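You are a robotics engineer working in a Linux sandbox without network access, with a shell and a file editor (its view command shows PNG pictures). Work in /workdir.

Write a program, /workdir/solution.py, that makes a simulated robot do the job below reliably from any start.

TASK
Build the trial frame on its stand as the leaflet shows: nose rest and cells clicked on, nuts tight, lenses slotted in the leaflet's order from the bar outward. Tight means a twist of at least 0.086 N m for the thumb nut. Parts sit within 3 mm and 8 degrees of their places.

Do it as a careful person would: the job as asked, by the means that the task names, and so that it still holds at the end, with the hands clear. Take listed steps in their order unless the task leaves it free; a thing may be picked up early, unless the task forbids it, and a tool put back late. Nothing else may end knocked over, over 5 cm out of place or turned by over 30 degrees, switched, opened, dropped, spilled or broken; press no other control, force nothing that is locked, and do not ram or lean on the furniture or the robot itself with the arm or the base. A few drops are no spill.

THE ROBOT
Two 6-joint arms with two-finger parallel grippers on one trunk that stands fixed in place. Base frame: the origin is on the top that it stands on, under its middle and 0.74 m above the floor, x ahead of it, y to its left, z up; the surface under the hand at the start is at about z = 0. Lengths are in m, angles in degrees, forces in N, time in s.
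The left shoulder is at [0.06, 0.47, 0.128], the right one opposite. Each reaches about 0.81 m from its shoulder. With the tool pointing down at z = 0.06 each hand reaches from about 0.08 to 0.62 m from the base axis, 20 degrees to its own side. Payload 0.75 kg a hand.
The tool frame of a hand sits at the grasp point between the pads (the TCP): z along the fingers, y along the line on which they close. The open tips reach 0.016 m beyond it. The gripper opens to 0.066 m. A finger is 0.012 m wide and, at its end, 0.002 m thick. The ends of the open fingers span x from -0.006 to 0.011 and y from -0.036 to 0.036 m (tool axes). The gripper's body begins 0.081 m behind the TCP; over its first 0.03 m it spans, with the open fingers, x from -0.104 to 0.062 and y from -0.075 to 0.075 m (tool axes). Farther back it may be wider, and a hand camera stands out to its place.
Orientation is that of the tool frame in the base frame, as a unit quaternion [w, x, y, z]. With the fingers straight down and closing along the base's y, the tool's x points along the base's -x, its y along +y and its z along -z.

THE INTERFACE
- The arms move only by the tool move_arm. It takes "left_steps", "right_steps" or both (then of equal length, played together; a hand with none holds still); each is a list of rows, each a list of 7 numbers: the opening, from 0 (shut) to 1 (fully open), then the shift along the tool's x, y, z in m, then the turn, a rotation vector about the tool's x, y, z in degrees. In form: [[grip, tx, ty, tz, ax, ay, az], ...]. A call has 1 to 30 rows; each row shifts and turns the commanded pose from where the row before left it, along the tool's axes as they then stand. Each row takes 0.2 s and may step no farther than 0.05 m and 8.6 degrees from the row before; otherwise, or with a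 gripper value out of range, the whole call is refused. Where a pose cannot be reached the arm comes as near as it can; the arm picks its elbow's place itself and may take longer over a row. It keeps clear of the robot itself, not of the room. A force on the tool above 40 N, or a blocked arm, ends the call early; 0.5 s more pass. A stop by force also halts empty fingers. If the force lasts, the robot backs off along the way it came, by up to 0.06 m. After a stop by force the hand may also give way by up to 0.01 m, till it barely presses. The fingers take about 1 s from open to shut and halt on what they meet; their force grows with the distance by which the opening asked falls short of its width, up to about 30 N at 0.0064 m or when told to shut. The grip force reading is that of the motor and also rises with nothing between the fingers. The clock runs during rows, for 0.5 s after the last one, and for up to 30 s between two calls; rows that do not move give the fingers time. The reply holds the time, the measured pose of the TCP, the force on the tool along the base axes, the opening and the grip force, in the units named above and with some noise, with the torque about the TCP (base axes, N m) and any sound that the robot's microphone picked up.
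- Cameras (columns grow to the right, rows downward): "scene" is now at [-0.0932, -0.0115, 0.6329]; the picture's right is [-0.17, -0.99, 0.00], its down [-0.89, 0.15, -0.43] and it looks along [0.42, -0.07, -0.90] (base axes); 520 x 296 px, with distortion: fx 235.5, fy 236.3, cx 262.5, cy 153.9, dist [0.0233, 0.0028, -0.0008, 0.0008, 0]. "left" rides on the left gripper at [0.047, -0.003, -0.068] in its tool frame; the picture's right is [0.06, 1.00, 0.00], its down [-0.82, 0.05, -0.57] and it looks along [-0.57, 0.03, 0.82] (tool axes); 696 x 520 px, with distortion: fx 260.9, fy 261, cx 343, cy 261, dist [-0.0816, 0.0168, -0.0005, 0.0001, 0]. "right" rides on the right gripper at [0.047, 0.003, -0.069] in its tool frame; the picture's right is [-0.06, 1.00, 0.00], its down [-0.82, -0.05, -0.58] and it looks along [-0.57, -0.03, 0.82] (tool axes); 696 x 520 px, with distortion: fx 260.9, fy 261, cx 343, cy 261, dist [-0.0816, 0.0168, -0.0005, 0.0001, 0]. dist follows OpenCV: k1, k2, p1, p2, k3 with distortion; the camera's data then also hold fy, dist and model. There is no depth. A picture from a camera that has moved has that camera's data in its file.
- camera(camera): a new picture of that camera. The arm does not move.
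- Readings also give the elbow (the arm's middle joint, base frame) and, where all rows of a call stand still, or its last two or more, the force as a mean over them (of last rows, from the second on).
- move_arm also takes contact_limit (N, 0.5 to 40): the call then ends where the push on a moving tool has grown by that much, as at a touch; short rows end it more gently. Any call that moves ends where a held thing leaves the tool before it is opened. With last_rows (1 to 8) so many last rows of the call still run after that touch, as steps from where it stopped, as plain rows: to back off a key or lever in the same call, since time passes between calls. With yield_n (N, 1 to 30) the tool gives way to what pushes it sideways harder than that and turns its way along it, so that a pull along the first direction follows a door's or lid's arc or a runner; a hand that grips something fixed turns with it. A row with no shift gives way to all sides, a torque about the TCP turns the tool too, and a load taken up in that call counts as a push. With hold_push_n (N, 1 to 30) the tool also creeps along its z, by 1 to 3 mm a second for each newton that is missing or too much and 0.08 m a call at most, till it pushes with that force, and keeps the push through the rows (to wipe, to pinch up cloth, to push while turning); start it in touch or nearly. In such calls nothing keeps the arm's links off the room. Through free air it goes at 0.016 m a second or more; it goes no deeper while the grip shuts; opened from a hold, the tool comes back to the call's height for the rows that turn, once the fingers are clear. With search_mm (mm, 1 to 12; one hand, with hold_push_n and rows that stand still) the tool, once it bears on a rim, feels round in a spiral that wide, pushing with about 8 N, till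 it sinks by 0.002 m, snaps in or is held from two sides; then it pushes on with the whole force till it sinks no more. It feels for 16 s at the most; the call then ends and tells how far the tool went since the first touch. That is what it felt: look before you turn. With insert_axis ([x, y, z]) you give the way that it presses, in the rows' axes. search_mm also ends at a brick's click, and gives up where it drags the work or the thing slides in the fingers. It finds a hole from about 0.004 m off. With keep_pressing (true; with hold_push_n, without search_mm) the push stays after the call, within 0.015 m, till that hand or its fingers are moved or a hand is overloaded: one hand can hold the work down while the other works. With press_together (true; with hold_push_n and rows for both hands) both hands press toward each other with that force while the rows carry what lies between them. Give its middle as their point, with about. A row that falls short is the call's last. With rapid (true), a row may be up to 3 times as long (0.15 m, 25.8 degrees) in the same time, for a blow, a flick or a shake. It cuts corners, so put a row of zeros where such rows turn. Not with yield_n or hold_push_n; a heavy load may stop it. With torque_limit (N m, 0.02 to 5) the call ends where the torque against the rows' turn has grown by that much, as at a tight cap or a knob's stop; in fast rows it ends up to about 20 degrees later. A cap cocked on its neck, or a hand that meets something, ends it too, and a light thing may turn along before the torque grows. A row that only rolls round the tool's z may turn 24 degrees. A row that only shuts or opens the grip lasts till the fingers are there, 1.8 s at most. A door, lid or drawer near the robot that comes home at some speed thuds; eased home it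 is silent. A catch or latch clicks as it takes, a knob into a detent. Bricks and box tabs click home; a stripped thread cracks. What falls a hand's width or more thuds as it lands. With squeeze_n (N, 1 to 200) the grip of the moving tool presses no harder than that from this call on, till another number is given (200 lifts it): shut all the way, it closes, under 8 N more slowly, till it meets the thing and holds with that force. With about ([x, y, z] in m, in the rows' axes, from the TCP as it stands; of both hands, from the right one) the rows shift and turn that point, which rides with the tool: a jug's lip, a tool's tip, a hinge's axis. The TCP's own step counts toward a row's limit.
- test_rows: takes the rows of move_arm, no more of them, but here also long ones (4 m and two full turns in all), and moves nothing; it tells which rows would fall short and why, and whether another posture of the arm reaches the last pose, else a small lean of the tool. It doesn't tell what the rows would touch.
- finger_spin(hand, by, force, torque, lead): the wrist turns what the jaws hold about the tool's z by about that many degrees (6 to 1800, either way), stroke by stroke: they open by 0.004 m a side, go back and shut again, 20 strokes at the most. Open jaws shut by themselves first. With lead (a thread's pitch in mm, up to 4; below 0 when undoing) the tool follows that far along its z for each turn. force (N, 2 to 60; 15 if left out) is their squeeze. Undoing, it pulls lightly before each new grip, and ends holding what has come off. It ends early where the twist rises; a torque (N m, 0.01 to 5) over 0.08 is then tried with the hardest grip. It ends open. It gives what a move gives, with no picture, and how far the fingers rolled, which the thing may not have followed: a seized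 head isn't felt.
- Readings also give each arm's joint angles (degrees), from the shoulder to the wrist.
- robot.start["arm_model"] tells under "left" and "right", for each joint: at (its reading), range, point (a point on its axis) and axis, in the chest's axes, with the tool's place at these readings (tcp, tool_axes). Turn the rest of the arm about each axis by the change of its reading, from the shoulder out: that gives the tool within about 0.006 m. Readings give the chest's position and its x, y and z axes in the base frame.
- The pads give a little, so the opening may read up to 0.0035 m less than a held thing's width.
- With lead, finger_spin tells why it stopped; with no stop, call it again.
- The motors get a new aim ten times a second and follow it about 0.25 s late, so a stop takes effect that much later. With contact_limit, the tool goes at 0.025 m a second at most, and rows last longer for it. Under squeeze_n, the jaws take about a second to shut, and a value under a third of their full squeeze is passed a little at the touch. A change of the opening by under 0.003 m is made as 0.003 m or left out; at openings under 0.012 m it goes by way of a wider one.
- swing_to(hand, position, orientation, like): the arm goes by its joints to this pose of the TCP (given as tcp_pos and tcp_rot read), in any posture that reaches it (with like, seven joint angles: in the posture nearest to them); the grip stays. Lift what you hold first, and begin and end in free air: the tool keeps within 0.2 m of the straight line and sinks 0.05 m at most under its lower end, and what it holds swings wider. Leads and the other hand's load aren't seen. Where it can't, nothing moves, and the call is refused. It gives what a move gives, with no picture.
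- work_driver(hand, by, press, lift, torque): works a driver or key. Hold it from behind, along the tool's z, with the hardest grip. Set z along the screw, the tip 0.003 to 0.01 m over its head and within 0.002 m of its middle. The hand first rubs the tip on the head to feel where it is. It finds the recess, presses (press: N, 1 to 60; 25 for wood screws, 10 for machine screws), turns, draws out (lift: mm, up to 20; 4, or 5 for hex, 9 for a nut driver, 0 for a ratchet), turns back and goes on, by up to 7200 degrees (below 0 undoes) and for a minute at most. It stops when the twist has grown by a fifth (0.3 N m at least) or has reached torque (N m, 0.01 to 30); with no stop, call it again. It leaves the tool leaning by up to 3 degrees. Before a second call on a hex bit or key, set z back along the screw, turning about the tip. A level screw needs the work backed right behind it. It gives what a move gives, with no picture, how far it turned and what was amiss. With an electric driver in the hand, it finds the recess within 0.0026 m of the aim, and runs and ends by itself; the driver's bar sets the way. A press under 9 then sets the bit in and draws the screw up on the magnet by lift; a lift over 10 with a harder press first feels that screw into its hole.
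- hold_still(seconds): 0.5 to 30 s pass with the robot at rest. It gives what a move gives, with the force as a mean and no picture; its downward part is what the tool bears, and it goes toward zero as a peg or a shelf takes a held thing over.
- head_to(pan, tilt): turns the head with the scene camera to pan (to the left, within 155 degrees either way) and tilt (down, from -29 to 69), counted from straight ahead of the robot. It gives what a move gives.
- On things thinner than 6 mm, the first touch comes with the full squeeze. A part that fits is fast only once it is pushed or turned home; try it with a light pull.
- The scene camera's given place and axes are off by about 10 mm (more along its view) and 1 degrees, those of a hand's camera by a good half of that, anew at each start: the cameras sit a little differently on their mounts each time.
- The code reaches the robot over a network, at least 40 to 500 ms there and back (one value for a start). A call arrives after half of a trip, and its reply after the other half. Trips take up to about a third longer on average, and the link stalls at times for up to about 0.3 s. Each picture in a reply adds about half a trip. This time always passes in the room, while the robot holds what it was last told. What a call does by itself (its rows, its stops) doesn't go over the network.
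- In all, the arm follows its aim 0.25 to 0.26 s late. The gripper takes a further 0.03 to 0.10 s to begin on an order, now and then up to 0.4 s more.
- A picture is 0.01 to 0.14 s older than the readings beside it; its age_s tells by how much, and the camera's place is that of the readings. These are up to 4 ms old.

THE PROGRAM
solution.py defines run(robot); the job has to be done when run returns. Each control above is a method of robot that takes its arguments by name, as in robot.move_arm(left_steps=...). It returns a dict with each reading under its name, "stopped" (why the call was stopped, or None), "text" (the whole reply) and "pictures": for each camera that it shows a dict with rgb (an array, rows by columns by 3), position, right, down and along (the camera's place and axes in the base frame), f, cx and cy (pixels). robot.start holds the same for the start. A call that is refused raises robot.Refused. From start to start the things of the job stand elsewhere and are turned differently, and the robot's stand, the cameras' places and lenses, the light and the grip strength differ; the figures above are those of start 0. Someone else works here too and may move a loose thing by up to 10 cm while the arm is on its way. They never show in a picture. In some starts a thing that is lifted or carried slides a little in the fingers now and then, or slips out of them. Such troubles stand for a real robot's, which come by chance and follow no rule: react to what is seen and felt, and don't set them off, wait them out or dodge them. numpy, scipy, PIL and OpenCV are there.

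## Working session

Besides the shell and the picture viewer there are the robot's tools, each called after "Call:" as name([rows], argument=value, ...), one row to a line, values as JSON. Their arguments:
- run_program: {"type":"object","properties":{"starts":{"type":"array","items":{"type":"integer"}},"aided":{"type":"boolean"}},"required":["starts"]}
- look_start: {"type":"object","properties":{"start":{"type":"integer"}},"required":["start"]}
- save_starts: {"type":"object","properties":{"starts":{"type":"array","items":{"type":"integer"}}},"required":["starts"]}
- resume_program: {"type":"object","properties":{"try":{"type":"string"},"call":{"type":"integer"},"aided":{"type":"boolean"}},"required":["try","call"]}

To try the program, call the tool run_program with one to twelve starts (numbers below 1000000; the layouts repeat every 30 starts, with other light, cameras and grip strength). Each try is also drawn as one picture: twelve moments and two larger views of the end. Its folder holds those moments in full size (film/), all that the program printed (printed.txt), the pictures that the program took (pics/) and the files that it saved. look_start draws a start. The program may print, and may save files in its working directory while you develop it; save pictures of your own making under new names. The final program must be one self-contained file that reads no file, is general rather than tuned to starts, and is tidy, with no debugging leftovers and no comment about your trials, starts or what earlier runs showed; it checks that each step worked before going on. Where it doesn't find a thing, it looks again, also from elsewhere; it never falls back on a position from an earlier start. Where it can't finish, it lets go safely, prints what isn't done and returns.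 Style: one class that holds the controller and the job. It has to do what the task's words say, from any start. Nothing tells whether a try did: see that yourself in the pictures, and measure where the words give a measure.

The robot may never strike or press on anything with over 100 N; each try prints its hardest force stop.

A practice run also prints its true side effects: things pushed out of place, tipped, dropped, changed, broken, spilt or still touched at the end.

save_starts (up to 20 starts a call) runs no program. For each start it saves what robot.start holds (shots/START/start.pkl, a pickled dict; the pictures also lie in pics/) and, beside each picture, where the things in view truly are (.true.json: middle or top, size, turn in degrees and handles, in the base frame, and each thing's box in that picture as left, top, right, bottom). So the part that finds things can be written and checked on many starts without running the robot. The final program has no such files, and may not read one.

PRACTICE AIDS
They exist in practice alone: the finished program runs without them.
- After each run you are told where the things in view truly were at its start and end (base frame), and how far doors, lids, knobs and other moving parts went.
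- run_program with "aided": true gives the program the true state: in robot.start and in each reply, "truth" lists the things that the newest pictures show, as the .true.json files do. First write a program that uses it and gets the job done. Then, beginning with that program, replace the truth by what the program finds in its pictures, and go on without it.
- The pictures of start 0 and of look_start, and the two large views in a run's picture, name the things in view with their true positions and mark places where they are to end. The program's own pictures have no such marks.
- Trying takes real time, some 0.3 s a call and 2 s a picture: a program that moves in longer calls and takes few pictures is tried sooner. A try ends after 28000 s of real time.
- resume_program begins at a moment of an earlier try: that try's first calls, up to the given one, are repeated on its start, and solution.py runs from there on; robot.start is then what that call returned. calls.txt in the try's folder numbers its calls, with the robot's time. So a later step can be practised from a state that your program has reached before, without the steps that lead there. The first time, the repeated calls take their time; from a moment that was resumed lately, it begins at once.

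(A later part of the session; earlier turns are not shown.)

```bash
cd /workdir && cat src/a_geom.py src/c_vision.py
```

```text
import contextlib
import functools
import heapq
import itertools
import math
from types import SimpleNamespace

import cv2
import numpy as np
from scipy.spatial import ConvexHull
from scipy.spatial.transform import Rotation


class Node(SimpleNamespace):
    """A record that equals only itself: an arm, a camera, a thing or a grasp."""
    __eq__, __ne__, __hash__ = object.__eq__, object.__ne__, object.__hash__


# ---------------------------------------------------------------------------
# Rigid motions. Lengths are in millimetres and angles in degrees throughout.
# ---------------------------------------------------------------------------

EX, EY, EZ = np.eye(3)
RAD = math.pi / 180


def unit(v):
    v = np.asarray(v, float)
    return v / np.maximum(np.linalg.norm(v, axis=-1, keepdims=True), 1e-12)


def rot(v):
    """Rotation matrix of a rotation vector."""
    return cv2.Rodrigues(np.asarray(v, float) * RAD)[0]


def rotvec(matrix):
    return Rotation.from_matrix(matrix[:3, :3]).as_rotvec(degrees=True)


def pose(p=(0, 0, 0), turn=(0, 0, 0)):
    """4 x 4 pose from a position and a rotation vector or matrix."""
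    out = np.eye(4)
    out[:3, :3] = rot(turn) if np.ndim(turn) == 1 else turn
    out[:3, 3] = p
    return out


def inv(a):
    return pose(-a[:3, :3].T @ a[:3, 3], a[:3, :3].T)


def carry(a, points):
    return np.asarray(points, float) @ a[:3, :3].T + a[:3, 3]


def twist(a):
    """Shift and rotation vector of a pose, as six numbers."""
    return np.r_[a[:3, 3], rotvec(a)]


def nudge(a, step):
    """A pose shifted and turned about its own origin, along the outer axes."""
    return pose(a[:3, 3] + step[:3], rot(step[3:]) @ a[:3, :3])


def stepped(a, step):
    """A pose shifted and turned along its own axes."""
    return a @ pose(step[:3], step[3:])


def gap(a, b):
    """The step that nudges pose b onto pose a."""
    return np.r_[a[:3, 3] - b[:3, 3], rotvec(a[:3, :3] @ b[:3, :3].T)]


def adjoint(a):
    """Carries a small motion (shift, turn) from the frame a into the frame that a is given in."""
    out = np.zeros((6, 6))
    out[:3, :3] = out[3:, 3:] = a[:3, :3]
    x, y, z = a[:3, 3] * RAD
    out[:3, 3:] = np.array([[0, -z, y], [z, 0, -x], [-y, x, 0]]) @ a[:3, :3]
    return out


def scatter(frame, spread):
    """Covariance of small motions that have these spreads along and about the axes of a frame."""
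    moves = adjoint(frame) * spread
    return moves @ moves.T


def lifted(a, dz):
    return pose((0, 0, dz)) @ a


def yaw_of(a):
    return math.degrees(math.atan2(a[1, 0], a[0, 0]))


def angle_between(a, b):
    return math.degrees(math.acos(np.clip(unit(a) @ unit(b), -1, 1)))


def wrap(angle):
    return (angle + 180) % 360 - 180


# ---------------------------------------------------------------------------
# Shapes: unions of convex solids, with sample points along their edges.
# ---------------------------------------------------------------------------

def box(x, y, z):
    return np.array(list(itertools.product(x, y, z)), float)


def prism(outline, span, axis=2):
    """Convex outline drawn out along an axis; the outline keeps the other axes' order."""
    return np.vstack([np.insert(np.asarray(outline, float), axis, s, axis=1) for s in span])


def circle(radius, centre=(0, 0), count=24):
    a = np.arange(count) * 2 * math.pi / count
    return np.c_[np.cos(a), np.sin(a)] * radius + centre


def ring(inner, outer, span, axis=2, centre=(0, 0), count=24):
    """A ring made of wedges; they meet in the middles of its outer faces."""
    corners = circle(outer, centre, count)
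    a, b = ((c + np.roll(c, 1, 0)) / 2 for c in (circle(inner, centre, count), corners))
    return [prism([a[i - 1], a[i], b[i], corners[i - 1], b[i - 1]], span, axis) for i in range(count)]


def plate(half_x, half_y, radius, height):
    corners = box((radius - half_x, half_x - radius), (radius - half_y, half_y - radius), (0,))
    return prism(np.vstack([circle(radius, c[:2], 16) for c in corners]), (0, height))


def mirrored(solids, axis=0):
    flip = np.ones(3)
    flip[axis] = -1
    return list(solids) + [s * flip for s in solids]


def make_shape(parts):
    """A rigid thing made of convex solids, given as {material: [corner points, ...]}."""
    solids = [s for group in parts.values() for s in group]
    hulls = [ConvexHull(s) for s in solids]
    faces = [np.unique(h.equations.round(6) + 0.0, axis=0) for h in hulls]
    planes = np.zeros((len(faces), max(map(len, faces)), 4))
    planes[:, :, 3] = -1e6
    for k, f in enumerate(faces):
        planes[k, :len(f)] = f
    corners = np.vstack(solids)
    middle = (corners.min(0) + corners.max(0)) / 2
    shape = SimpleNamespace(
        solids=solids, planes=planes, middle=middle, radius=np.linalg.norm(corners - middle, axis=1).max(),
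        low=np.array([s.min(0) for s in solids]), high=np.array([s.max(0) for s in solids]),
        hull=corners[ConvexHull(corners).vertices])
    sample_edges(shape, hulls, [m for m, group in parts.items() for _ in group])
    shape.cloud = shape.point[np.unique((shape.point / 1.5).round(), axis=0, return_index=True)[1]]
    return shape


def sample_edges(shape, hulls, materials, spacing=0.8):
    """Give a shape points along its open edges, each with its tangent and its two faces' normals."""
    rows = []
    for hull, material in zip(hulls, materials):
        for f, (corners, others) in enumerate(zip(hull.simplices, hull.neighbors)):
            for k, g in enumerate(others):
                n1, n2 = hull.equations[f, :3], hull.equations[g, :3]
                if g < f or n1 @ n2 > 0.9999:
                    continue
                a, b = hull.points[np.delete(corners, k)]
                length = np.linalg.norm(b - a)
                count = max(1, round(length / spacing))
                same = np.r_[(b - a) / length, n1, n2, length / count, MATERIALS.index(material)]
                rows.append(np.c_[a + np.outer(np.arange(count) + 0.5, b - a) / count, np.tile(same, (count, 1))])
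    point, tangent, n1, n2, rest = np.hsplit(np.vstack(rows), (3, 6, 9, 12))
    cosine = np.sum(n1 * n2, 1, keepdims=True)
    # Directions that lead away from the edge along each of its two faces.
    t1, t2 = unit(n1 * cosine - n2), unit(n2 * cosine - n1)
    open1 = depth_in(shape, point + 0.03 * n1 + 0.15 * t1) <= 0
    open2 = depth_in(shape, point + 0.03 * n2 + 0.15 * t2) <= 0
    crease = (depth_in(shape, point + 0.1 * (n1 + n2)) > 0) & (open1 ^ open2)
    keep = (open1 & open2) | crease
    n1 = np.where((crease & open2)[:, None], n2, n1)
    n2 = np.where(crease[:, None], n1, n2)
    shape.point, shape.tangent, shape.n1, shape.n2 = point[keep], tangent[keep], n1[keep], n2[keep]
    shape.inward, shape.smooth = unit(t1 + t2)[keep], (~crease & (cosine[:, 0] > 0.9))[keep]
    shape.length, shape.material = rest[keep, 0], rest[keep, 1].astype(int)
    shape.rank = np.arange(keep.sum()) * 0.6180339887 % 1


def depth_in(shape, points, reach=0.0):
    """How far each point is inside a shape (negative outside, down to -reach)."""
    out = np.full(len(points), -reach - 1e-6)
    near = np.flatnonzero(np.all((points > shape.low.min(0) - reach) & (points < shape.high.max(0) + reach), 1))
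    p = points[near, None]
    i, k = np.nonzero(np.all((p > shape.low - reach) & (p < shape.high + reach), 2))
    planes = shape.planes[k]
    inside = -(np.einsum('nfk,nk->nf', planes[:, :, :3], points[near[i]]) + planes[:, :, 3]).max(1)
    np.maximum.at(out, near[i], inside)
    return out


def hidden_by(shape, eye, points):
    """Which of the points a shape hides from the eye."""
    hidden = np.zeros(len(points), bool)
    far = np.linalg.norm(points - eye, axis=1)
    ray = (points - eye) / far[:, None]
    centre = (shape.low + shape.high) / 2 - eye
    radius = np.linalg.norm(shape.high - shape.low, axis=1) / 2
    along = ray @ centre.T
    i, k = np.nonzero((np.sum(centre ** 2, 1) - along ** 2 < radius ** 2) & (along - radius < far[:, None]))
    slope = np.einsum('nfk,nk->nf', shape.planes[k, :, :3], ray[i])
    slope[np.abs(slope) < 1e-9] = 1e-9
    cross = -(shape.planes @ np.r_[eye, 1] + 0.05)[k] / slope
    enter = np.where(slope < 0, cross, 0).max(1)
    leave = np.where(slope > 0, cross, np.inf).min(1)
    hidden[i[(enter < leave) & (enter < far[i] - 0.3)]] = True
    return hidden


def lengthwise(shape):
    """The axis along which a shape is longest."""
    return np.eye(3)[np.ptp(shape.hull, axis=0).argmax()]


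def resting_pose(shape, up):
    """The pose of a shape that lies on the level z = 0 with one of its directions up, over the origin."""
    axis = np.cross(up, EZ)
    turn = rot((unit(axis) if axis.any() else EX) * angle_between(up, EZ))
    lowest = ((shape.hull - shape.middle) @ turn.T)[:, 2].min()
    return pose((0, 0, -lowest), turn) @ pose(-shape.middle)


MATERIALS = ['steel', 'teal', 'wood', 'dark', 'orange', 'brass', 'pale',
             'red', 'blue', 'yellow', 'green', 'white', 'black']




# ---------------------------------------------------------------------------
# Pictures, and the fitting of shapes to the edges seen in them.
# ---------------------------------------------------------------------------

# Direction of each paint in the plane of log colour ratios, the leeway of that
# direction, and the least and most strength of the colour.
PAINTS = {'teal': (161, 14, 0.22, 9), 'wood': (9, 14, 0.16, 0.85), 'orange': (-7, 12, 0.6, 9),
          'brass': (17, 9, 0.72, 9), 'red': (-25, 16, 0.35, 9), 'blue': (186, 13, 0.3, 9),
          'yellow': (16, 9, 0.72, 9), 'green': (110, 38, 0.17, 9)}


def ramp(x, low, high):
    return np.clip((x - low) / (high - low), 0, 1)


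def colour_ratios(image):
    r, g, b = np.moveaxis(np.log(image + 8), -1, 0)
    return r - b, g - (r + b) / 2


def grey_level(rgb):
    """The colour that the grey bench top has in a picture."""
    pixels = cv2.resize(np.float32(rgb), None, fx=0.25, fy=0.25, interpolation=cv2.INTER_AREA).reshape(-1, 3)
    warm, green = colour_ratios(pixels)
    lit, middle = pixels.mean(1) > 60, (0.0, 0.04)
    for reach in (0.25, 0.15, 0.08):
        near = lit & (np.hypot(warm - middle[0], green - middle[1]) < reach)
        if near.sum() < 50:
            return np.full(3, 140.0)
        middle = np.median(warm[near]), np.median(green[near])
    return np.median(pixels[near], 0)


def make_view(picture, white):
    """A picture of a hand camera, with the maps that the fitting needs."""
    raw = cv2.GaussianBlur(np.float32(picture['rgb']), (0, 0), 0.6)
    image = raw * np.float32(130 / white)
    grey = image.mean(2, keepdims=True)
    vivid = grey + 1.6 * (image - grey)
    warm, green = colour_ratios(image)
    return SimpleNamespace(
        focal=np.array([picture['f'], picture.get('fy', picture['f'])]),
        centre=np.array([picture['cx'], picture['cy']]), dist=np.array(picture.get('dist', np.zeros(5)), float),
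        size=np.array(image.shape[1::-1]), grey=grey[..., 0], paints={}, pose=np.eye(4),
        slope_x=cv2.Scharr(vivid, -1, 1, 0, scale=1 / 32), slope_y=cv2.Scharr(vivid, -1, 0, 1, scale=1 / 32),
        hue=np.degrees(np.arctan2(green, warm)), strength=np.hypot(warm, green),
        glare=ramp(raw[..., 0], 238, 250) * ramp(raw[..., 1], 205, 230), clear=np.ones(raw.shape[:2], np.float32))


def paint(view, name):
    """For each pixel, how well it agrees with a material (0 to 1)."""
    if name not in view.paints:
        if name in PAINTS:
            hue, leeway, least, most = PAINTS[name]
            leeway = leeway + 20 * ramp(view.grey, 24, 10)
            out = (ramp(np.abs(wrap(view.hue - hue)), 1.5 * leeway, 0.7 * leeway)
                   * ramp(view.strength, 0.6 * least, 1.2 * least) * ramp(view.strength, 1.2 * most, 0.9 * most))
        elif name in ('dark', 'black'):
            out = ramp(view.grey, 105, 65) * ramp(view.strength, 0.6, 0.35)
        elif name in ('pale', 'white'):
            out = ramp(view.grey, 50, 90) * ramp(view.strength, 0.42, 0.25)
        else:
            out = ramp(view.strength, 0.7, 0.3)
        view.paints[name] = np.float32(np.maximum(out, 0.8 * view.glare) if name in ('brass', 'steel') else out)
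    return view.paints[name]


def project(view, points):
    """Pixels of points that are given in the camera's frame."""
    z = np.maximum(points[..., 2], 5.0)
    x, y = np.clip(points[..., 0] / z, -3, 3), np.clip(points[..., 1] / z, -3, 3)
    k1, k2, p1, p2, k3 = view.dist
    r2 = x * x + y * y
    gain = 1 + r2 * (k1 + r2 * (k2 + r2 * k3))
    return np.stack([x * gain + 2 * p1 * x * y + p2 * (r2 + 2 * x * x),
                     y * gain + 2 * p2 * x * y + p1 * (r2 + 2 * y * y)], -1) * view.focal + view.centre


def pixels_of(view, points):
    """Pixels of points that are given in the room's frame."""
    return project(view, carry(inv(view.pose), points))


def sample(image, pixels):
    """Values of a map at pixels; they are zero beyond its border."""
    if pixels.size == 0:
        return np.zeros(pixels.shape[:-1] + image.shape[2:], np.float32)
    flat = np.ascontiguousarray(pixels, np.float32).reshape(-1, pixels.shape[-2], 2)
    return cv2.remap(image, flat, None, cv2.INTER_LINEAR).reshape(pixels.shape[:-1] + image.shape[2:])


def mask_out(view, solids):
    """Mark as not clear the picture's border and what convex solids (in the camera's frame) cover."""
    mask = np.ones(view.grey.shape, np.uint8)
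    mask[1:-1, 1:-1] = 0
    for corners in solids:
        points = np.vstack([t * corners[:, None] + (1 - t) * corners for t in (0.25, 0.5)]).reshape(-1, 3)
        points = points[points[:, 2] > 5]
        if len(points) > 2:
            cv2.fillConvexPoly(mask, cv2.convexHull(project(view, points).round().astype(np.int32)), 1)
    view.clear = np.float32(1 - cv2.dilate(mask, np.ones((5, 5))))


def outline(view, shape, place, others=(), step=3.0):
    """The edge points of a shape that a view should show; all places are in the camera's frame."""
    eye = inv(place)[:3, 3]
    sight = eye - shape.point
    front1, front2 = np.sum(shape.n1 * sight, 1) > 0, np.sum(shape.n2 * sight, 1) > 0
    rim = front1 ^ front2
    k = np.flatnonzero(rim | (front1 & front2 & ~shape.smooth))
    seen = carry(place, shape.point[k])
    pixel = project(view, seen)
    along = (project(view, seen + 0.1 * shape.tangent[k] @ place[:3, :3].T) - pixel) * 10
    keep = ((shape.rank[k] < np.linalg.norm(along, axis=1) * shape.length[k] / step)
            & (sample(view.clear, pixel) > 0.5) & (seen[:, 2] > 15))
    for other, where in [(shape, place), *others]:
        back = inv(where)
        keep[keep] = ~hidden_by(other, back[:3, 3], carry(back, seen[keep]))
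    k, seen, pixel = k[keep], seen[keep], pixel[keep]
    normal = unit(along[keep])[:, ::-1] * (1, -1)
    inward = project(view, seen + 0.1 * shape.inward[k] @ place[:3, :3].T) - pixel
    normal *= np.where(np.sum(normal * inward, 1) > 0, -1, 1)[:, None]
    # How the points move across their edges when the shape moves along and about its own axes.
    slope = np.stack([np.sum((project(view, seen + 0.05 * axis) - pixel) * normal, 1) * 20
                      for axis in place[:3, :3].T], 1)
    return SimpleNamespace(pixel=pixel, normal=normal, rim=rim[k], material=shape.material[k], point=shape.point[k],
                           jacobian=np.c_[slope, np.cross(shape.point[k], slope) * RAD])


def find_edges(view, line, reach, count=5):
    """Look across each point of an outline for the strongest steps; gives their offsets and weights."""
    step = 0.5 if reach < 12 else 1.0
    s = np.arange(-reach - step, reach + 1.5 * step, step)
    n = np.float32(line.normal[:, None])
    at = line.pixel[:, None] + s[None, :, None] * n
    gx, gy = sample(view.slope_x, at), sample(view.slope_y, at)
    across = np.sum((gx * n[..., :1] + gy * n[..., 1:]) ** 2, 2)
    askew = np.sum(gx ** 2 + gy ** 2, 2) - across
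    size = np.sqrt(across)
    left, mid, right, at = size[:, :-2], size[:, 1:-1], size[:, 2:], at[:, 1:-1]
    contrast = np.sqrt(np.maximum(across - 2 * askew, 0))[:, 1:-1] / (sample(view.grey, at) + 50)
    weight = contrast ** 2 / (contrast ** 2 + 0.045 ** 2) * ((mid >= left) & (mid > right))
    weight *= sample(view.clear, at) > 0.5
    for m in np.unique(line.material):
        rows = line.material == m
        inner = sample(paint(view, MATERIALS[m]), at[rows] - 1.6 * n[rows])
        outer = sample(paint(view, MATERIALS[m]), at[rows] + 1.6 * n[rows])
        weight[rows] *= 0.08 + 0.92 * np.where(line.rim[rows, None], inner, np.sqrt(inner * outer))
    offset = s[1:-1] + step * np.clip((left - right) / (2 * (left + right - 2 * mid) - 1e-6), -0.5, 0.5)
    best = np.argsort(-weight, 1)[:, :count]
    return np.take_along_axis(offset, best, 1), np.take_along_axis(weight, best, 1)


def borne_out(offset, weight, shift, blur):
    """For each edge point, how well an edge in the picture bears it out (0 to 1)."""
    return (weight * np.exp(-0.5 * ((offset - shift[..., None]) / blur) ** 2)).max(-1)


def settle(offset, weight, jacobian, x, mean, stiffness, blurs):
    """Move x till the edge points lie on the edges found; gives x and the edges' information."""
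    for blur in blurs:
        miss = offset - (jacobian @ x)[:, None]
        share = weight * np.exp(-0.5 * (miss / blur) ** 2)
        share /= (share.sum(1, keepdims=True) + 0.15) * max(1.2, blur) ** 2
        information = jacobian.T @ (jacobian * share.sum(1)[:, None])
        force = jacobian.T @ np.sum(share * miss, 1) - stiffness @ (x - mean)
        x = x + np.linalg.solve(information + stiffness, force)
    return x, information


def align(sights, shape, prior, cov, leeway=12):
    """Fit a shape to the edges in one or more views, near a pose in the room with a covariance.

    Each sight is a view with the other shapes that may hide it there. The leeway bounds the search,
    in pixels. Gives the pose, the edges' information and pull there, and the share of them that was seen.
    """
    stiffness, place, reach = np.linalg.inv(cov), prior, None
    for turn in range(7):
        lines = [outline(view, shape, inv(view.pose) @ place, others) for view, others in sights]
        jacobian = np.vstack([line.jacobian for line in lines])
        if len(jacobian) < 12:
            return SimpleNamespace(place=prior, support=0.0, count=0, reach=0)
        if reach is None:
            doubt = np.linalg.inv(stiffness + jacobian.T @ jacobian * 2 / (len(jacobian) * leeway ** 2))
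            widest = reach = np.clip(3 * np.sqrt(np.sum(jacobian @ doubt * jacobian, 1).mean()), 4, 45)
        found = [find_edges(view, line, reach) for (view, _), line in zip(sights, lines) if len(line.pixel)]
        offset, weight = (np.vstack(column) for column in zip(*found))
        mean, blurs = twist(inv(place) @ prior), np.geomspace(max(1.3, reach / 6), max(0.9, reach / 16), 6)
        starts = np.zeros((1, 6))
        if turn == 0 and reach > 5:
            starts = np.random.default_rng(0).normal(size=(int(40 * reach), 6)) @ np.linalg.cholesky(doubt).T
            starts[0] = 0
            few = slice(None, None, 1 + len(jacobian) // 120)
            scores = borne_out(offset[few], weight[few], starts @ jacobian[few].T, blurs[0]).sum(1)
            starts = starts[np.argsort(-scores)[:6]]
        fits = [settle(offset, weight, jacobian, x, mean, stiffness, blurs) for x in starts]
        scores = [borne_out(offset, weight, jacobian @ x, blurs[-1]).sum()
                  - 0.5 * (x - mean) @ stiffness @ (x - mean) for x, _ in fits]
        x, information = fits[int(np.argmax(scores))]
        place = stepped(place, x)
        if reach <= 4 and np.abs(jacobian @ x).mean() < 0.5:
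            break
        reach = max(4, reach / 3)
    seen = borne_out(offset, weight, jacobian @ x, 1.0)
    rim = np.concatenate([line.rim for line in lines])
    return SimpleNamespace(place=place, information=information, pull=stiffness @ (x - mean), lines=lines,
                           count=len(seen), seen=seen, reach=widest, prior=prior,
                           support=np.average(seen, weights=np.where(rim, 1, 0.4)))


def level_grid(xs, ys, z):
    return np.stack(np.broadcast_arrays(xs[None, :], ys[:, None], z), -1)


def peaks(score, count, apart):
    """Rows and columns of the highest spots of a map that lie some way apart."""
    top = score >= cv2.dilate(score, np.ones((2 * apart + 1,) * 2, np.uint8))
    rows, columns = np.nonzero(top & (score > 0))
    best = np.argsort(-score[rows, columns])[:count]
    return list(zip(rows[best], columns[best]))


def plate_spots(view, material, half, count):
    """Poses at which a flat rectangle of a material may lie on the bench."""
    cell = 4.0
    xs, ys = np.arange(-20, 620, cell), np.arange(-520, 520, cell)
    pixels = pixels_of(view, level_grid(xs, ys, 8))
    clear = sample(view.clear, pixels)
    evidence = sample(paint(view, material), pixels) * clear
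    near = np.arange(-42, 43) * cell
    yaws = np.arange(0, 90 if half[0] == half[1] else 180, 5)
    scores = []
    for yaw in yaws:
        out = (np.abs(level_grid(near, near, 0) @ rot((0, 0, yaw)))[..., :2] - half).max(-1)
        inside, around = np.float32(out < 0), np.float32((out > 2) & (out < 18))
        scores.append(cv2.filter2D(evidence - 0.35 * clear, -1, inside, borderType=cv2.BORDER_CONSTANT)
                      - 1.5 * cv2.filter2D(evidence, -1, around, borderType=cv2.BORDER_CONSTANT))
    score = np.max(scores, 0) * np.float32(cell ** 2 / (4 * half[0] * half[1])) - np.float32(0.12)
    return [pose((xs[c], ys[r], 0), (0, 0, yaws[np.argmax([s[r, c] for s in scores])]))
            for r, c in peaks(score, count, 25)]


def upright_support(fit):
    """The share of a plate's posts and holders that a fit bears out."""
    upright = np.concatenate([line.point[:, 2] > 12 for line in fit.lines])
    return fit.seen[upright].sum() / (upright.sum() + 20)


def edge_maps(view, known):
    """How strong the edges of a view are in eight directions, apart from those along known outlines."""
    mask = np.zeros(view.grey.shape, np.uint8)
    for line in known:
        mask[tuple(line.pixel.round().astype(int).T[::-1])] = 1
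    fresh = view.clear * (1 - 0.8 * cv2.dilate(mask, np.ones((3, 3))))
    xx, xy, yy = (np.sum(a * b, 2) / (view.grey + 50) ** 2 for a, b in (
        (view.slope_x, view.slope_x), (view.slope_x, view.slope_y), (view.slope_y, view.slope_y)))
    maps = []
    for k in range(8):
        c, s = math.cos(k * math.pi / 8), math.sin(k * math.pi / 8)
        contrast = np.maximum(5 * (c * c * xx + 2 * c * s * xy + s * s * yy) - 4 * (xx + yy), 0)
        maps.append(cv2.GaussianBlur(np.float32(contrast / (contrast + 0.06 ** 2) * fresh), (0, 0), 1.0))
    return maps


def top_outline(shape, rest, count):
    """Some of the level edges that a resting shape shows from above: points, inward directions, materials."""
    point, tangent, inward = carry(rest, shape.point), *(v @ rest[:3, :3].T for v in (shape.tangent, shape.inward))
    up1, up2 = shape.n1 @ rest[2, :3] > 0.05, shape.n2 @ rest[2, :3] > 0.05
    k = np.flatnonzero((up1 ^ up2) & (np.abs(tangent[:, 2]) < 0.6))
    k = k[~hidden_by(shape, carry(inv(rest), 3000 * EZ), shape.point[k])]
    k = k[np.argsort(shape.rank[k] / shape.length[k])[:count]]
    across = unit(np.cross(tangent[k], EZ))
    return point[k], across * np.where(np.sum(across * inward[k], 1) < 0, -1, 1)[:, None], shape.material[k]


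def sweep(views, edges, shape, rests, low, high, count):
    """The likeliest poses of a shape that lies on the bench or on a plate, between two corners."""
    cell, layer = 2.0, 4.0
    pad = int(shape.radius / cell) + 3
    xs, ys = (np.arange(a - pad * cell, b + pad * cell, cell) for a, b in zip(low, high))
    middle = np.r_[(low + high) / 2, 0]

    @functools.cache
    def seen_from(level):
        pixels = [pixels_of(view, level_grid(xs, ys, level * layer)) for view in views]
        return pixels, 255 / np.maximum(sum(sample(view.clear, p) for view, p in zip(views, pixels)), 1)

    @functools.cache
    def evidence(level, channel):
        (pixels, scale), total = seen_from(level), 0
        for view, maps, p in zip(views, edges, pixels):
            if isinstance(channel, str):
                total += sample(paint(view, channel) * view.clear, p)
            else:
                dx, dy = np.diff(pixels_of(view, [middle, middle + rot((0, 0, 22.5 * channel)) @ EY]), axis=0)[0]
                total += sample(maps[round(math.atan2(dx, -dy) * 8 / math.pi) % 8], p)
        return np.uint16(total * scale)

    def mean_over(points, channels):
        total = np.zeros((len(ys) - 2 * pad, len(xs) - 2 * pad), np.uint16)
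        for (x, y, level), channel in zip((points / (cell, cell, layer)).round().astype(int).tolist(), channels):
            total += evidence(level, channel)[pad + y:y - pad, pad + x:x - pad]
        return total * np.float32(1 / 255 / len(points))

    found = []
    for rest in rests:
        point, inward, material = top_outline(shape, rest, 70)
        for yaw, level in itertools.product(np.linspace(0, 360, int(1.3 * shape.radius), False), (0, PLATE_TOP)):
            turn = turn_z(yaw, (0, 0, level))
            at, towards = carry(turn, point), inward @ turn[:3, :3].T
            channels = np.round(np.arctan2(towards[:, 1], towards[:, 0]) * 8 / math.pi).astype(int) % 8
            score = (mean_over(at, channels.tolist())
                     * mean_over((at + 1.5 * towards)[::3], [MATERIALS[m] for m in material[::3]]))
            found += [(score[r, c], pose((xs[c + pad], ys[r + pad], 0)) @ turn @ rest) for r, c in peaks(score, 3, 5)]
    best = []
    for _, place in sorted(found, key=lambda f: -f[0]):
        near = [b for b in best if np.linalg.norm(carry(b, shape.middle) - carry(place, shape.middle)) < 12]
        if len(near) < 6 and all(np.linalg.norm(gap(b, place)[3:]) > 25 for b in near):
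            best.append(place)
        if len(best) == count:
            break
    return best


def merit(fit):
    """A fit's support, marked down where it rests on few edges."""
    return fit.support * fit.count / (fit.count + 15)
```

```bash
cd /workdir && cat src/d_arms.py src/e_things.py
```

```text
# ---------------------------------------------------------------------------
# The arms: six joints each, and the errors by which they differ from their readings.
# ---------------------------------------------------------------------------

SIDE = {'left': 1, 'right': -1}
UPPER, BEND, FORE, TOOL = 305.94, 11.25, 299.87, 199.82
LOWEST = np.array([-172, -100, 27, -150, 12, -172])
HIGHEST = np.array([172, 68, 172, 150, 123, 172])
PARKED = np.array([10.0, -25, 105, 0, 88, 0])
# Newton metres by which each joint resists a turn of one degree.
STIFFNESS = np.array([1.1, 6.7, 5.7, 0.25, 0.94, 0.26])
# Spread of: joint offsets, sag of shoulder and elbow, the base's pose, link lengths, the tool's pose.
ERROR_SPREAD = np.array([1, 1.5, 1.5, 2.5, 2.5, 2.5, 0.5, 0.5, 9, 9, 5, 0.5, 0.5, 0.5, 1.5, 1.5,
                         0.7, 0.7, 0.7, 0.2, 0.2, 0.2])
EXACT = np.zeros(len(ERROR_SPREAD))


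def turn_y(angle, p=(0, 0, 0)):
    c, s = math.cos(angle * RAD), math.sin(angle * RAD)
    return np.array([[c, 0, s, p[0]], [0, 1, 0, p[1]], [-s, 0, c, p[2]], [0, 0, 0, 1]])


def turn_z(angle, p=(0, 0, 0)):
    c, s = math.cos(angle * RAD), math.sin(angle * RAD)
    return np.array([[c, -s, 0, p[0]], [s, c, 0, p[1]], [0, 0, 1, p[2]], [0, 0, 0, 1]])


def leverage(q):
    """How gravity loads the shoulder and the elbow."""
    fore = math.sin((q[1] + q[2]) * RAD)
    return np.array([math.sin((q[1] + BEND) * RAD) + 0.6 * fore, fore]) - (1.0, 0.9)


def arm_base(hand, errors):
    return pose(errors[8:11] + (60, 470 * SIDE[hand], 128), errors[11:14])


def links(hand, q, errors=EXACT):
    """Frames of the six joints and of the tool."""
    q = q + errors[:6]
    q[1:3] += errors[6:8] * leverage(q)
    side, frames = -SIDE[hand], [arm_base(hand, errors)]
    for step in (turn_z(side * q[0]), turn_y(q[1] + BEND), turn_y(q[2] - BEND, (0, 0, UPPER + errors[14])),
                 turn_z(side * q[3], (0, 0, FORE + errors[15])), turn_y(q[4]), turn_z(side * q[5]),
                 pose(errors[16:19] + (0, 0, TOOL), errors[19:22])):
        frames.append(frames[-1] @ step)
    return frames[1:]


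def joints_for(hand, tool, errors=EXACT):
    """Joint readings that put the tool there; out of reach, the elbow comes out straight."""
    flange = inv(arm_base(hand, errors)) @ tool @ inv(pose(errors[16:19] + (0, 0, TOOL), errors[19:22]))
    x, y, z = flange[:3, 3]
    upper, fore = UPPER + errors[14], FORE + errors[15]
    elbow = math.acos(min(1, max(-1, (x * x + y * y + z * z - upper ** 2 - fore ** 2) / (2 * upper * fore))))
    lift = math.atan2(math.hypot(x, y), z) - math.atan2(fore * math.sin(elbow), upper + fore * math.cos(elbow))
    heading = math.atan2(y, x)
    w = (turn_z(heading / RAD) @ turn_y((lift + elbow) / RAD)).T @ flange
    side = -SIDE[hand]
    q = np.array([side * heading, lift, elbow, side * math.atan2(w[1, 2], w[0, 2]),
                  math.acos(min(1, max(-1, w[2, 2]))), side * math.atan2(w[2, 1], -w[2, 0])]) / RAD
    q[1:3] += (-BEND, BEND)
    q[1:3] -= errors[6:8] * leverage(q)
    return q - errors[:6]


def slack(q):
    """How far the joints are from their nearest limit."""
    return min((q - LOWEST).min(), (HIGHEST - q).min())


def error_jacobian(hand, q, errors):
    """The tool's motion, in the room's frame, for each of the arm's errors."""
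    frames = links(hand, q, errors)
    moves = [adjoint(f) for f in frames]
    axes = np.array([m[:, 4] if k in (1, 2, 4) else -SIDE[hand] * m[:, 5] for k, m in enumerate(moves[:6])]).T
    return np.c_[axes, axes[:, 1:3] * leverage(q), adjoint(pose(frames[0][:3, 3])),
                 moves[1][:, 2], moves[2][:, 2], moves[6]]


def yielding(hand, q, point, force):
    """By how much the joints' aims have to lead them for a point of the tool to push with a force."""
    at = carry(links(hand, q)[-1], point)
    slope = (adjoint(pose(-at)) @ error_jacobian(hand, q, EXACT))[:3, :6]
    return force @ slope / (1000 * RAD) / STIFFNESS


def leaning(hand, tool, pivot, lean):
    """A pose of the tool turned about a point in the room, so that the fingers point away from the shoulder."""
    axis = unit(np.cross(pivot - arm_base(hand, EXACT)[:3, 3], EZ))
    return pose(pivot, lean * axis) @ pose(-pivot) @ tool


def tool_reading(reply, hand):
    w, x, y, z = reply[hand + '_tcp_rot']
    return pose(np.array(reply[hand + '_tcp_pos']) * 1000, Rotation.from_quat((x, y, z, w)).as_matrix())


def joint_reading(reply, hand):
    """The joints' angles, refined by the tool's pose, which is read more finely."""
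    q = np.delete(reply[hand + '_joint angles'], 2)
    tool = links(hand, q)[-1]
    weight = np.array([1, 1, 1, 1.3, 1.3, 1.3])
    slope = (adjoint(pose(-tool[:3, 3])) @ error_jacobian(hand, q, EXACT)[:, :6]) * weight[:, None]
    miss = gap(tool_reading(reply, hand), tool) * weight
    return q + np.linalg.solve(slope.T @ slope + np.eye(6), slope.T @ miss)


def camera_reading(picture):
    axes = np.array([picture['right'], picture['down'], picture['along']], float).T
    return pose(np.array(picture['position']) * 1000, Rotation.from_matrix(axes).as_matrix())


def drag(q, way):
    """By how much each joint's aim has to lead it, against gravity and against friction along its way."""
    load = leverage(q)[0]
    sag = np.array([0, -1.1 - 0.8 * load, -0.33, 0.5 * math.sin(q[3] * RAD) * math.sin(q[4] * RAD),
                    -0.3 * math.sin((q[1] + q[2] + q[4]) * RAD), 0])
    return sag + way * np.array([0.17, 0.95 + 0.3 * load, 0.48, 0.18, 0.25, 0.22])


def between(a, b, share):
    return nudge(a, gap(b, a) * share)


def pointing(direction, side):
    """Axes with z along a direction and x as nearly as may be toward a side."""
    z = unit(direction)
    y = unit(np.cross(z, side))
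    return np.c_[np.cross(y, z), y, z]


FINGERS = finger_solids()
# For keeping clear of things: a finger as plain wedges, and the rail, wrist, bracket and camera of a hand.
FINGER = make_shape({'dark': [
    np.vstack([box((-2, 8.5), (0, 1.9), (16,)), box((-21.5, 19.5), (0, 22), (-35.5,))]),
    box((-27, 27), (0, 26), (-81, -35.5))]})
PALM = make_shape({'dark': [
    box((-22, 22), (-75, 75), (-103, -81)), prism(circle(38, count=8), (-235, -101)),
    box((-104, -20), (-24, 24), (-135, -81)), box((20, 62), (-16, 16), (-110, -62))]})
FINGER_ROOT = box((-21, 19), (8, 26), (-85, -68))
FOREARM = make_shape({'dark': [box((-35, 35), (-40, 40), (-310, 30))]})
PALM_CLOUD = PALM.cloud[np.unique((PALM.cloud / 9).round(), axis=0, return_index=True)[1]]
FINGER_CLOUD = FINGER.cloud[np.unique((FINGER.cloud / 3).round(), axis=0, return_index=True)[1]]


def both_fingers(points, opening):
    points = points + (0, opening / 2, 0)
    return [points, points * (1, -1, 1)]


def hand_cloud(opening):
    return np.vstack([PALM_CLOUD, *both_fingers(FINGER_CLOUD, opening)])


def hand_hull(opening):
    return np.vstack([PALM.hull, *both_fingers(FINGER.hull, opening)])


def hand_clearance(points, narrow, wide, reach=6.0):
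    """How far points (in the tool's frame) stay from a hand whose opening goes from narrow to wide.

    The palm is given 4 mm more room than the fingers.
    """
    if len(points) == 0:
        return reach
    folded, y = points.copy(), np.abs(points[:, 1])
    folded[:, 1] = np.minimum(y - narrow / 2, np.maximum(y - wide / 2, 1.0))
    return -max(depth_in(FINGER, folded, reach).max(), depth_in(PALM, points, reach + 4).max() + 4)


# Balls (x, y, z, radius) that cover a hand, for keeping it from the other arm and the room.
HAND_BALLS = np.array([(2, 18, -5, 26), (2, -18, -5, 26), (0, 32, -50, 36), (0, -32, -50, 36), (0, 48, -92, 36),
                       (0, -48, -92, 36), (-72, 0, -108, 46), (42, 0, -86, 34), (0, 0, -125, 48), (0, 0, -190, 48)])
MAST_BALLS = np.linspace((0, 0, 30, 50), (-60, 0, 630, 50), 12)
# The middle of what a hand's camera sees beside the fingers, as a direction in the tool's frame.
SIGHT = np.array([-0.156, 0, 0.988])
DOWN = np.diag([-1.0, 1.0, -1.0])


def arm_balls(hand, q, errors):
    frames = links(hand, q, errors)
    shoulder, elbow, wrist = (frames[k][:3, 3] for k in (1, 2, 3))
    limbs = np.vstack([np.linspace(shoulder, elbow, 5), np.linspace(elbow, wrist, 7)[1:-1]])
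    return np.vstack([np.c_[limbs, np.full(len(limbs), 50)],
                      np.c_[carry(frames[6], HAND_BALLS[:, :3]), HAND_BALLS[:, 3]]])


def ball_gap(a, b):
    return (np.linalg.norm(a[:, None, :3] - b[:, :3], axis=2) - a[:, 3:] - b[:, 3]).min()


# ---------------------------------------------------------------------------
# The job, as the leaflet shows it.
# ---------------------------------------------------------------------------

SHAPES = {'stand': make_shape(stand_solids()), 'parts board': make_shape(parts_board_solids()),
          'lens board': make_shape(lens_board_solids()), 'bar': make_shape(bar_solids()),
          'nose rest': make_shape(nose_rest_solids()), 'cell': make_shape(cell_solids()),
          'side arm': make_shape(side_arm_solids()), 'nut': make_shape(nut_solids())}
# Material and half size of the three flat things that the parts stand on.
PLATES = {'stand': ('teal', (91.7, 79.7)), 'parts board': ('wood', (99.8, 99.8)),
          'lens board': ('wood', (99.8, 99.8))}
# Lenses from the bar outward, for the cells on the left and on the right as seen from the front.
LENS_ORDER = {-1: ('red', 'yellow', 'green'), 1: ('black', 'blue', 'white')}
SLOTS = -12.4, -19.4, -26.4
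SHAPES.update({colour + ' lens': make_shape(lens_solids(colour)) for side in LENS_ORDER.values() for colour in side})
# Where the parts are kept: the board and the poses on it.
HOMES = {'bar': ('lens board', [pose((0, 62, 32))]), 'nose rest': ('parts board', [pose((66, -72, 54.3))]),
         'cell': ('parts board', [pose((55, 12, 70)), pose((55, 78, 70))]),
         'side arm': ('parts board', [pose((-42, -65, 43)), pose((-80, -65, 43))]),
         'nut': ('parts board', [pose((2, -75, PLATE_TOP)), pose((2, -35, PLATE_TOP))])}
HOMES['lens'] = 'lens board', [pose((x, y, 27.3)) for x in (-62, 0, 62) for y in (-8, -68)]
# The directions of each kind of part that can point up when it lies loose.
RESTS = {'bar': [EZ, EY], 'nut': [EZ, -EZ, EY], 'lens': [EY, (0.95, 0, -0.31), (-0.95, 0, -0.31)],
         'nose rest': [(0, -0.94, -0.35), (0, 0.9, 0.44), (-0.99, 0, -0.11), (0.99, 0, -0.11)],
         'cell': [EY, (0, 0.85, -0.53), (0, -0.96, 0.28), EZ, (0.91, 0.05, -0.4), (-0.91, 0.05, -0.4)],
         'side arm': [(0, 0.21, 0.98), EX, -EX, -EZ]}
# Those of them in which it is safe to lay the part down for a new grip.
STEADY = {'bar': RESTS['bar'], 'nut': RESTS['nut'], 'lens': [], 'nose rest': RESTS['nose rest'],
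          'cell': RESTS['cell'][:3], 'side arm': RESTS['side arm'][:3]}
# Where each kind of part may be pinched: the middle between the fingers, the closing axis, the width and a cost.
PINCHES = {
    'bar': [((x, 0, -4), EY, 9.8, abs(x) / 2) for x in (0, -15, 15, -30, 30, -52, 52)]
           + [((x, 0, -5.9), EZ, 11.8, 15) for x in (-32, 32)],
    'nose rest': [((x, 0, -1.5), EY, 16.7, abs(x)) for x in (0, -2.5, 2.5)]
                 + [((0, y, 1), EX, 11.8, 5 + abs(y)) for y in (0, -3, 3)] + [((0, 0, 9.5), EX, 10.3, 15)]
                 + [((x, 13, -34), EY, 13.3, 8) for x in (-6, 6)]
                 + [((0, 7.65, -19), EY, 3.3, 12), ((0, 7.65, -19), EX, 5.8, 12), ((0, 13, -38.5), EX, 21.5, 20)],
    'cell': [((0, 0, -1.5), EY, 16.7, 0), ((0, 0, -1), EX, 15.6, 10), ((0, -20, -56), EX, 16.4, 25)]
            + [((0, y, -37), EX, 46.4, 0) for y in (-9, -22)]
            + [((x, -18.5, -39), EY, 25.6, 10) for x in (-20, 20)]
            + [(rot((0, a, 0)) @ (0, -5.5, -19.7) - 35.7 * EZ, rot((0, a, 0)) @ EZ, 7.2, 30)
               for a in (-138, -42, 42, 138)],
    'side arm': [((0, y, 5.5), EX, 8.8, abs(y - 55) / 3) for y in (35, 55, 90)]
                + [((0, y, 4.9), EZ, 9.4, abs(y - 60) / 3) for y in (35, 60, 88)],
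    'nut': [((0, 0, 8.5), EX, 15.6, 0), ((0, 0, 8.5), EY, 15.6, 2), ((0, 0, 5), EX, 15.6, 5), ((0, 0, 6), EZ, 12, 20)],
    'lens': [((0, 0, 38), EY, 2.7, 0), ((0, 0, 26), EY, 2.7, 10), ((0, 0, -13), EY, 2.7, 20)]
            + [((x, 0, 0), EY, 2.7, 25) for x in (-16, 16)] + [((0, y, 0), EX, 37.7, 10) for y in (-3, 3)]}
# The point of the tool that goes to a pinch's middle, and the middle of the shut fingers' end.
BITE, TIP = np.array([3.2, 0, 12]), np.array([3.4, 0, 16])


def seat_of(entry, keys, tops, play, behind=0, drop=0, catch=4.5, left=0, stray=3.3, heed=(1, 1, 1)):
    """How a kind of part goes in.

    entry: the height at which it meets its seat; keys: its points that have to be in line by then;
    tops: where it can be pressed; play: how it may lie once it is in; behind: how far behind the seat
    it comes down at first; drop: the most that it may be dropped; catch: how high it may stay when
    lowered; left: how high it stays till it is fastened; stray: how far aside it can be set right
    on the spot; heed: how much its turn about each axis counts.
    """
    return SimpleNamespace(entry=entry, keys=np.array(keys, float), tops=np.array(tops, float), play=play,
                           behind=behind, drop=drop, catch=catch, left=left, stray=stray, heed=heed)


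SEATS = {
    'bar': seat_of(10, [(-70, 0, -12), (70, 0, -12)], [(-55, 0, 0), (55, 0, 0)], (0.6, 0.4, 0.3, 1, 0.2, 0.3),
                   catch=3.5, stray=7, heed=(0.4, 1, 1)),
    'nose rest': seat_of(11, [(-6, 0, -11), (6, 0, -11)], [(0, 0, 11.8)], (1, 0.4, 0.4, 1, 1, 1), 6, left=1),
    'cell': seat_of(11, [(-8, 0, -11), (8, 0, -11)], [(0, 0, 4)], (1, 0.4, 0.4, 1, 1, 1), -7, left=1),
    'side arm': seat_of(11, [(0, 0, 0), (0, 80, 0)], [(0, 28, 9.6)], (0.6, 0.6, 0.3, 0.4, 1, 0.6)),
    'nut': seat_of(10, [(0, 0, 0)], [(0, 0, 12)], (0.4, 0.4, 1.5, 2, 2, 0.1), left=4.2, heed=(1, 1, 0)),
    'lens': seat_of(15.5, [(-17, 0, 0), (17, 0, 0)], [(0, 0, 40.6)], (0.8, 0.6, 0.4, 1.5, 3, 1.5), -7,
                    drop=10, catch=1.6, heed=(1, 0, 1))}
# How a side arm may miss its seat: with its eye on top of the stud, or swung out of its fork.
ASTRAY = {'side arm': [pose(11 * EZ, -8 * EX)] + [turn_z(angle) for angle in range(-40, 41, 10) if angle]}
CLIPS = 'nose rest', 'cell'
FASTENED = *CLIPS, 'nut'
MOST_STEPS = 30
# Where a part is aimed beside its seat, after it has not gone in so many times.
DITHER = [(0, 0), (0, 0), (1.3, 0), (-1.3, 0), (0, 0.9), (0, -0.9)]
# How a hand may be turned over the frame (heading, slant, cost): any way, or closing across the bar or along it.
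ANY_WAY = [(heading, 0, 0) for heading in range(0, 360, 20)]
ACROSS = [(heading, 0, 30 * abs(math.sin(heading * RAD))) for heading in range(0, 360, 15)]
ALONG = [(heading, slant, 0) for heading in (-90, 90) for slant in (0, 8, 16, 24)]
# Where a nut that stays on top of its stud is tried next.
PROBES = [(0, 2.2), (0, -2.2), (1.8, 0), (-1.8, 0), (0, 0)]
# A nut's width, its way down for each degree, and the degrees that it turns freely before it nears the side arm.
NUT_WIDTH, NUT_LEAD, NUT_RUN = 15.6, 0.7 / 360, 2110
# The twist that makes a nut tight, and what the wrist's own friction adds to its reading.
TIGHT, WRIST_FRICTION = 0.086, 0.024
# The leaflet is a card that leans back from its lower edge; all else on the bench is lower than the ceiling.
LEAFLET_LEAN, LEAFLET_HALF, LEAFLET_HEIGHT = 27, 214, 300
LEAFLET_DRAWINGS = [(153, 38), (25, 42), (-128, 42)] + [(y, z) for y in (153, 52, -50, -151) for z in (124, 212)]
CEILING = 118
# Where the hands pass a part, how far from it the taking hand starts, and the least cost of changing the hold.
MEETING, STAND_OFF, PASSING = (230, 0, 180), 90, 70
# The merit from which a part counts as seen, in the open and among the others on the frame.
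PLAIN, FAINT = 0.3, 0.2
# How far a part is looked for around its pose, and how it may shift in the fingers on the way.
LEEWAY = {'loose': (6, 6, 1.5, 4, 4, 10), 'held': (4, 1, 4, 3, 15, 3), 'placed': (2, 2, 3, 3, 3, 3),
          'edge on': (0.7, 0.3, 3, 1, 2, 1)}
CARRIED, UNSURE = (0.4, 0.1, 0.8, 0.3, 1.5, 0.3), (3, 3, 2, 7, 7, 8)
# Nuts and side arms turn less than that: these shares of the leeway count for their turns.
STAUNCH = {('nut', 'held'): (0.1, 0.1, 0.1), ('nut', 'loose'): (0.15, 0.15, 1), ('nut', 'unseen'): (0.15, 0.15, 1),
           ('side arm', 'held'): (0.3, 0.15, 0.3)}


def leaflet_pose(view):
    """The pose of the leaflet's lower edge, found by its dark drawings on light paper; None if not in view."""
    around = [(-15, 0), (15, 0), (0, -6), (-45, 6), (45, 6), (0, -28)]
    spots = carry(turn_y(LEAFLET_LEAN), [(0, y + dy, z + dz) for y, z in LEAFLET_DRAWINGS for dy, dz in around])
    feet = level_grid(np.arange(340, 640, 5.0), np.arange(-220, 320, 5.0), 0).reshape(-1, 1, 3)
    light, found = np.log(cv2.GaussianBlur(view.grey, (0, 0), 1.5) + 10), []
    for yaw in range(-30, 31, 2):
        pixels = pixels_of(view, feet + spots @ rot((0, 0, yaw)).T)
        level, clear = (sample(image, pixels).reshape(len(feet), -1, 6) for image in (light, view.clear))
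        contrast = np.minimum(level[..., 3:].min(2) - level[..., :3].max(2), level[..., 3:].min(2) - level.max(2) + 0.4)
        score = np.mean(ramp(contrast, 0, 0.35) * clear.min(2), 1)
        found.append((score.max(), yaw, score.argmax()))
    score, yaw, k = max(found)
    return turn_z(yaw, feet[k, 0]) if score > 0.35 else None


@functools.cache
def grasps_of(model, kind):
    """The ways to hold a kind of part: poses of the tool in its frame, at every slant about each closing axis."""
    grasps = []
    for (middle, axis, width, cost), slant, flip in itertools.product(PINCHES[kind], range(0, 360, 15), (1, -1)):
        y, z = flip * axis, rot(slant * axis) @ (EX if axis[1] else EY)
        tool = pose(middle, np.c_[np.cross(y, z), y, z]) @ pose(-BITE)
        if hand_clearance(carry(inv(tool), SHAPES[model].cloud), width + 1.4, width + 8) > 0.2:
            # The eye of a side arm is better held toward the camera than behind the fingers.
            blind = kind == 'side arm' and inv(tool)[0, 3] < -15
            grasps.append(Node(tool=tool, width=width, cost=cost + 40 * blind))
    return grasps


def turns_of(kind):
    """The turns that leave a kind of part as it was."""
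    return [turn_z(angle) for angle in range(0, 180 if kind == 'nut' else 1, 30)]


@functools.cache
def hands_apart(giver, taker):
    """The least room between a hand that holds a part and one that comes along its own axis to take it."""
    if giver.tool[:3, 2] @ taker.tool[:3, 2] > 0.55:
        return 0.0
    least = 8.0
    for back in (0, 10, 25, 50):
        relative = inv(giver.tool) @ taker.tool @ pose((0, 0, -back))
        least = min(least, hand_clearance(carry(relative, hand_cloud(taker.width + 12)), giver.width, giver.width + 8, 8))
        if least > 0:
            least = min(least, hand_clearance(carry(inv(relative), hand_cloud(giver.width)), taker.width, taker.width + 12, 8))
        if least <= 0:
            break
    return least


@functools.cache
def rests_for(model, kind, grasp):
    """The resting poses in which a part can be laid on the bench, or taken from it, with a grasp."""
    rests = [resting_pose(SHAPES[model], unit(up)) for up in STEADY[kind]]
    return {k: rest for k, rest in enumerate(rests) if (rest @ grasp.tool)[2, 2] < -0.6
            and abs((rest @ grasp.tool)[2, 1]) < 0.2 and carry(rest @ grasp.tool, hand_hull(grasp.width + 12))[:, 2].min() > 0.6}
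```

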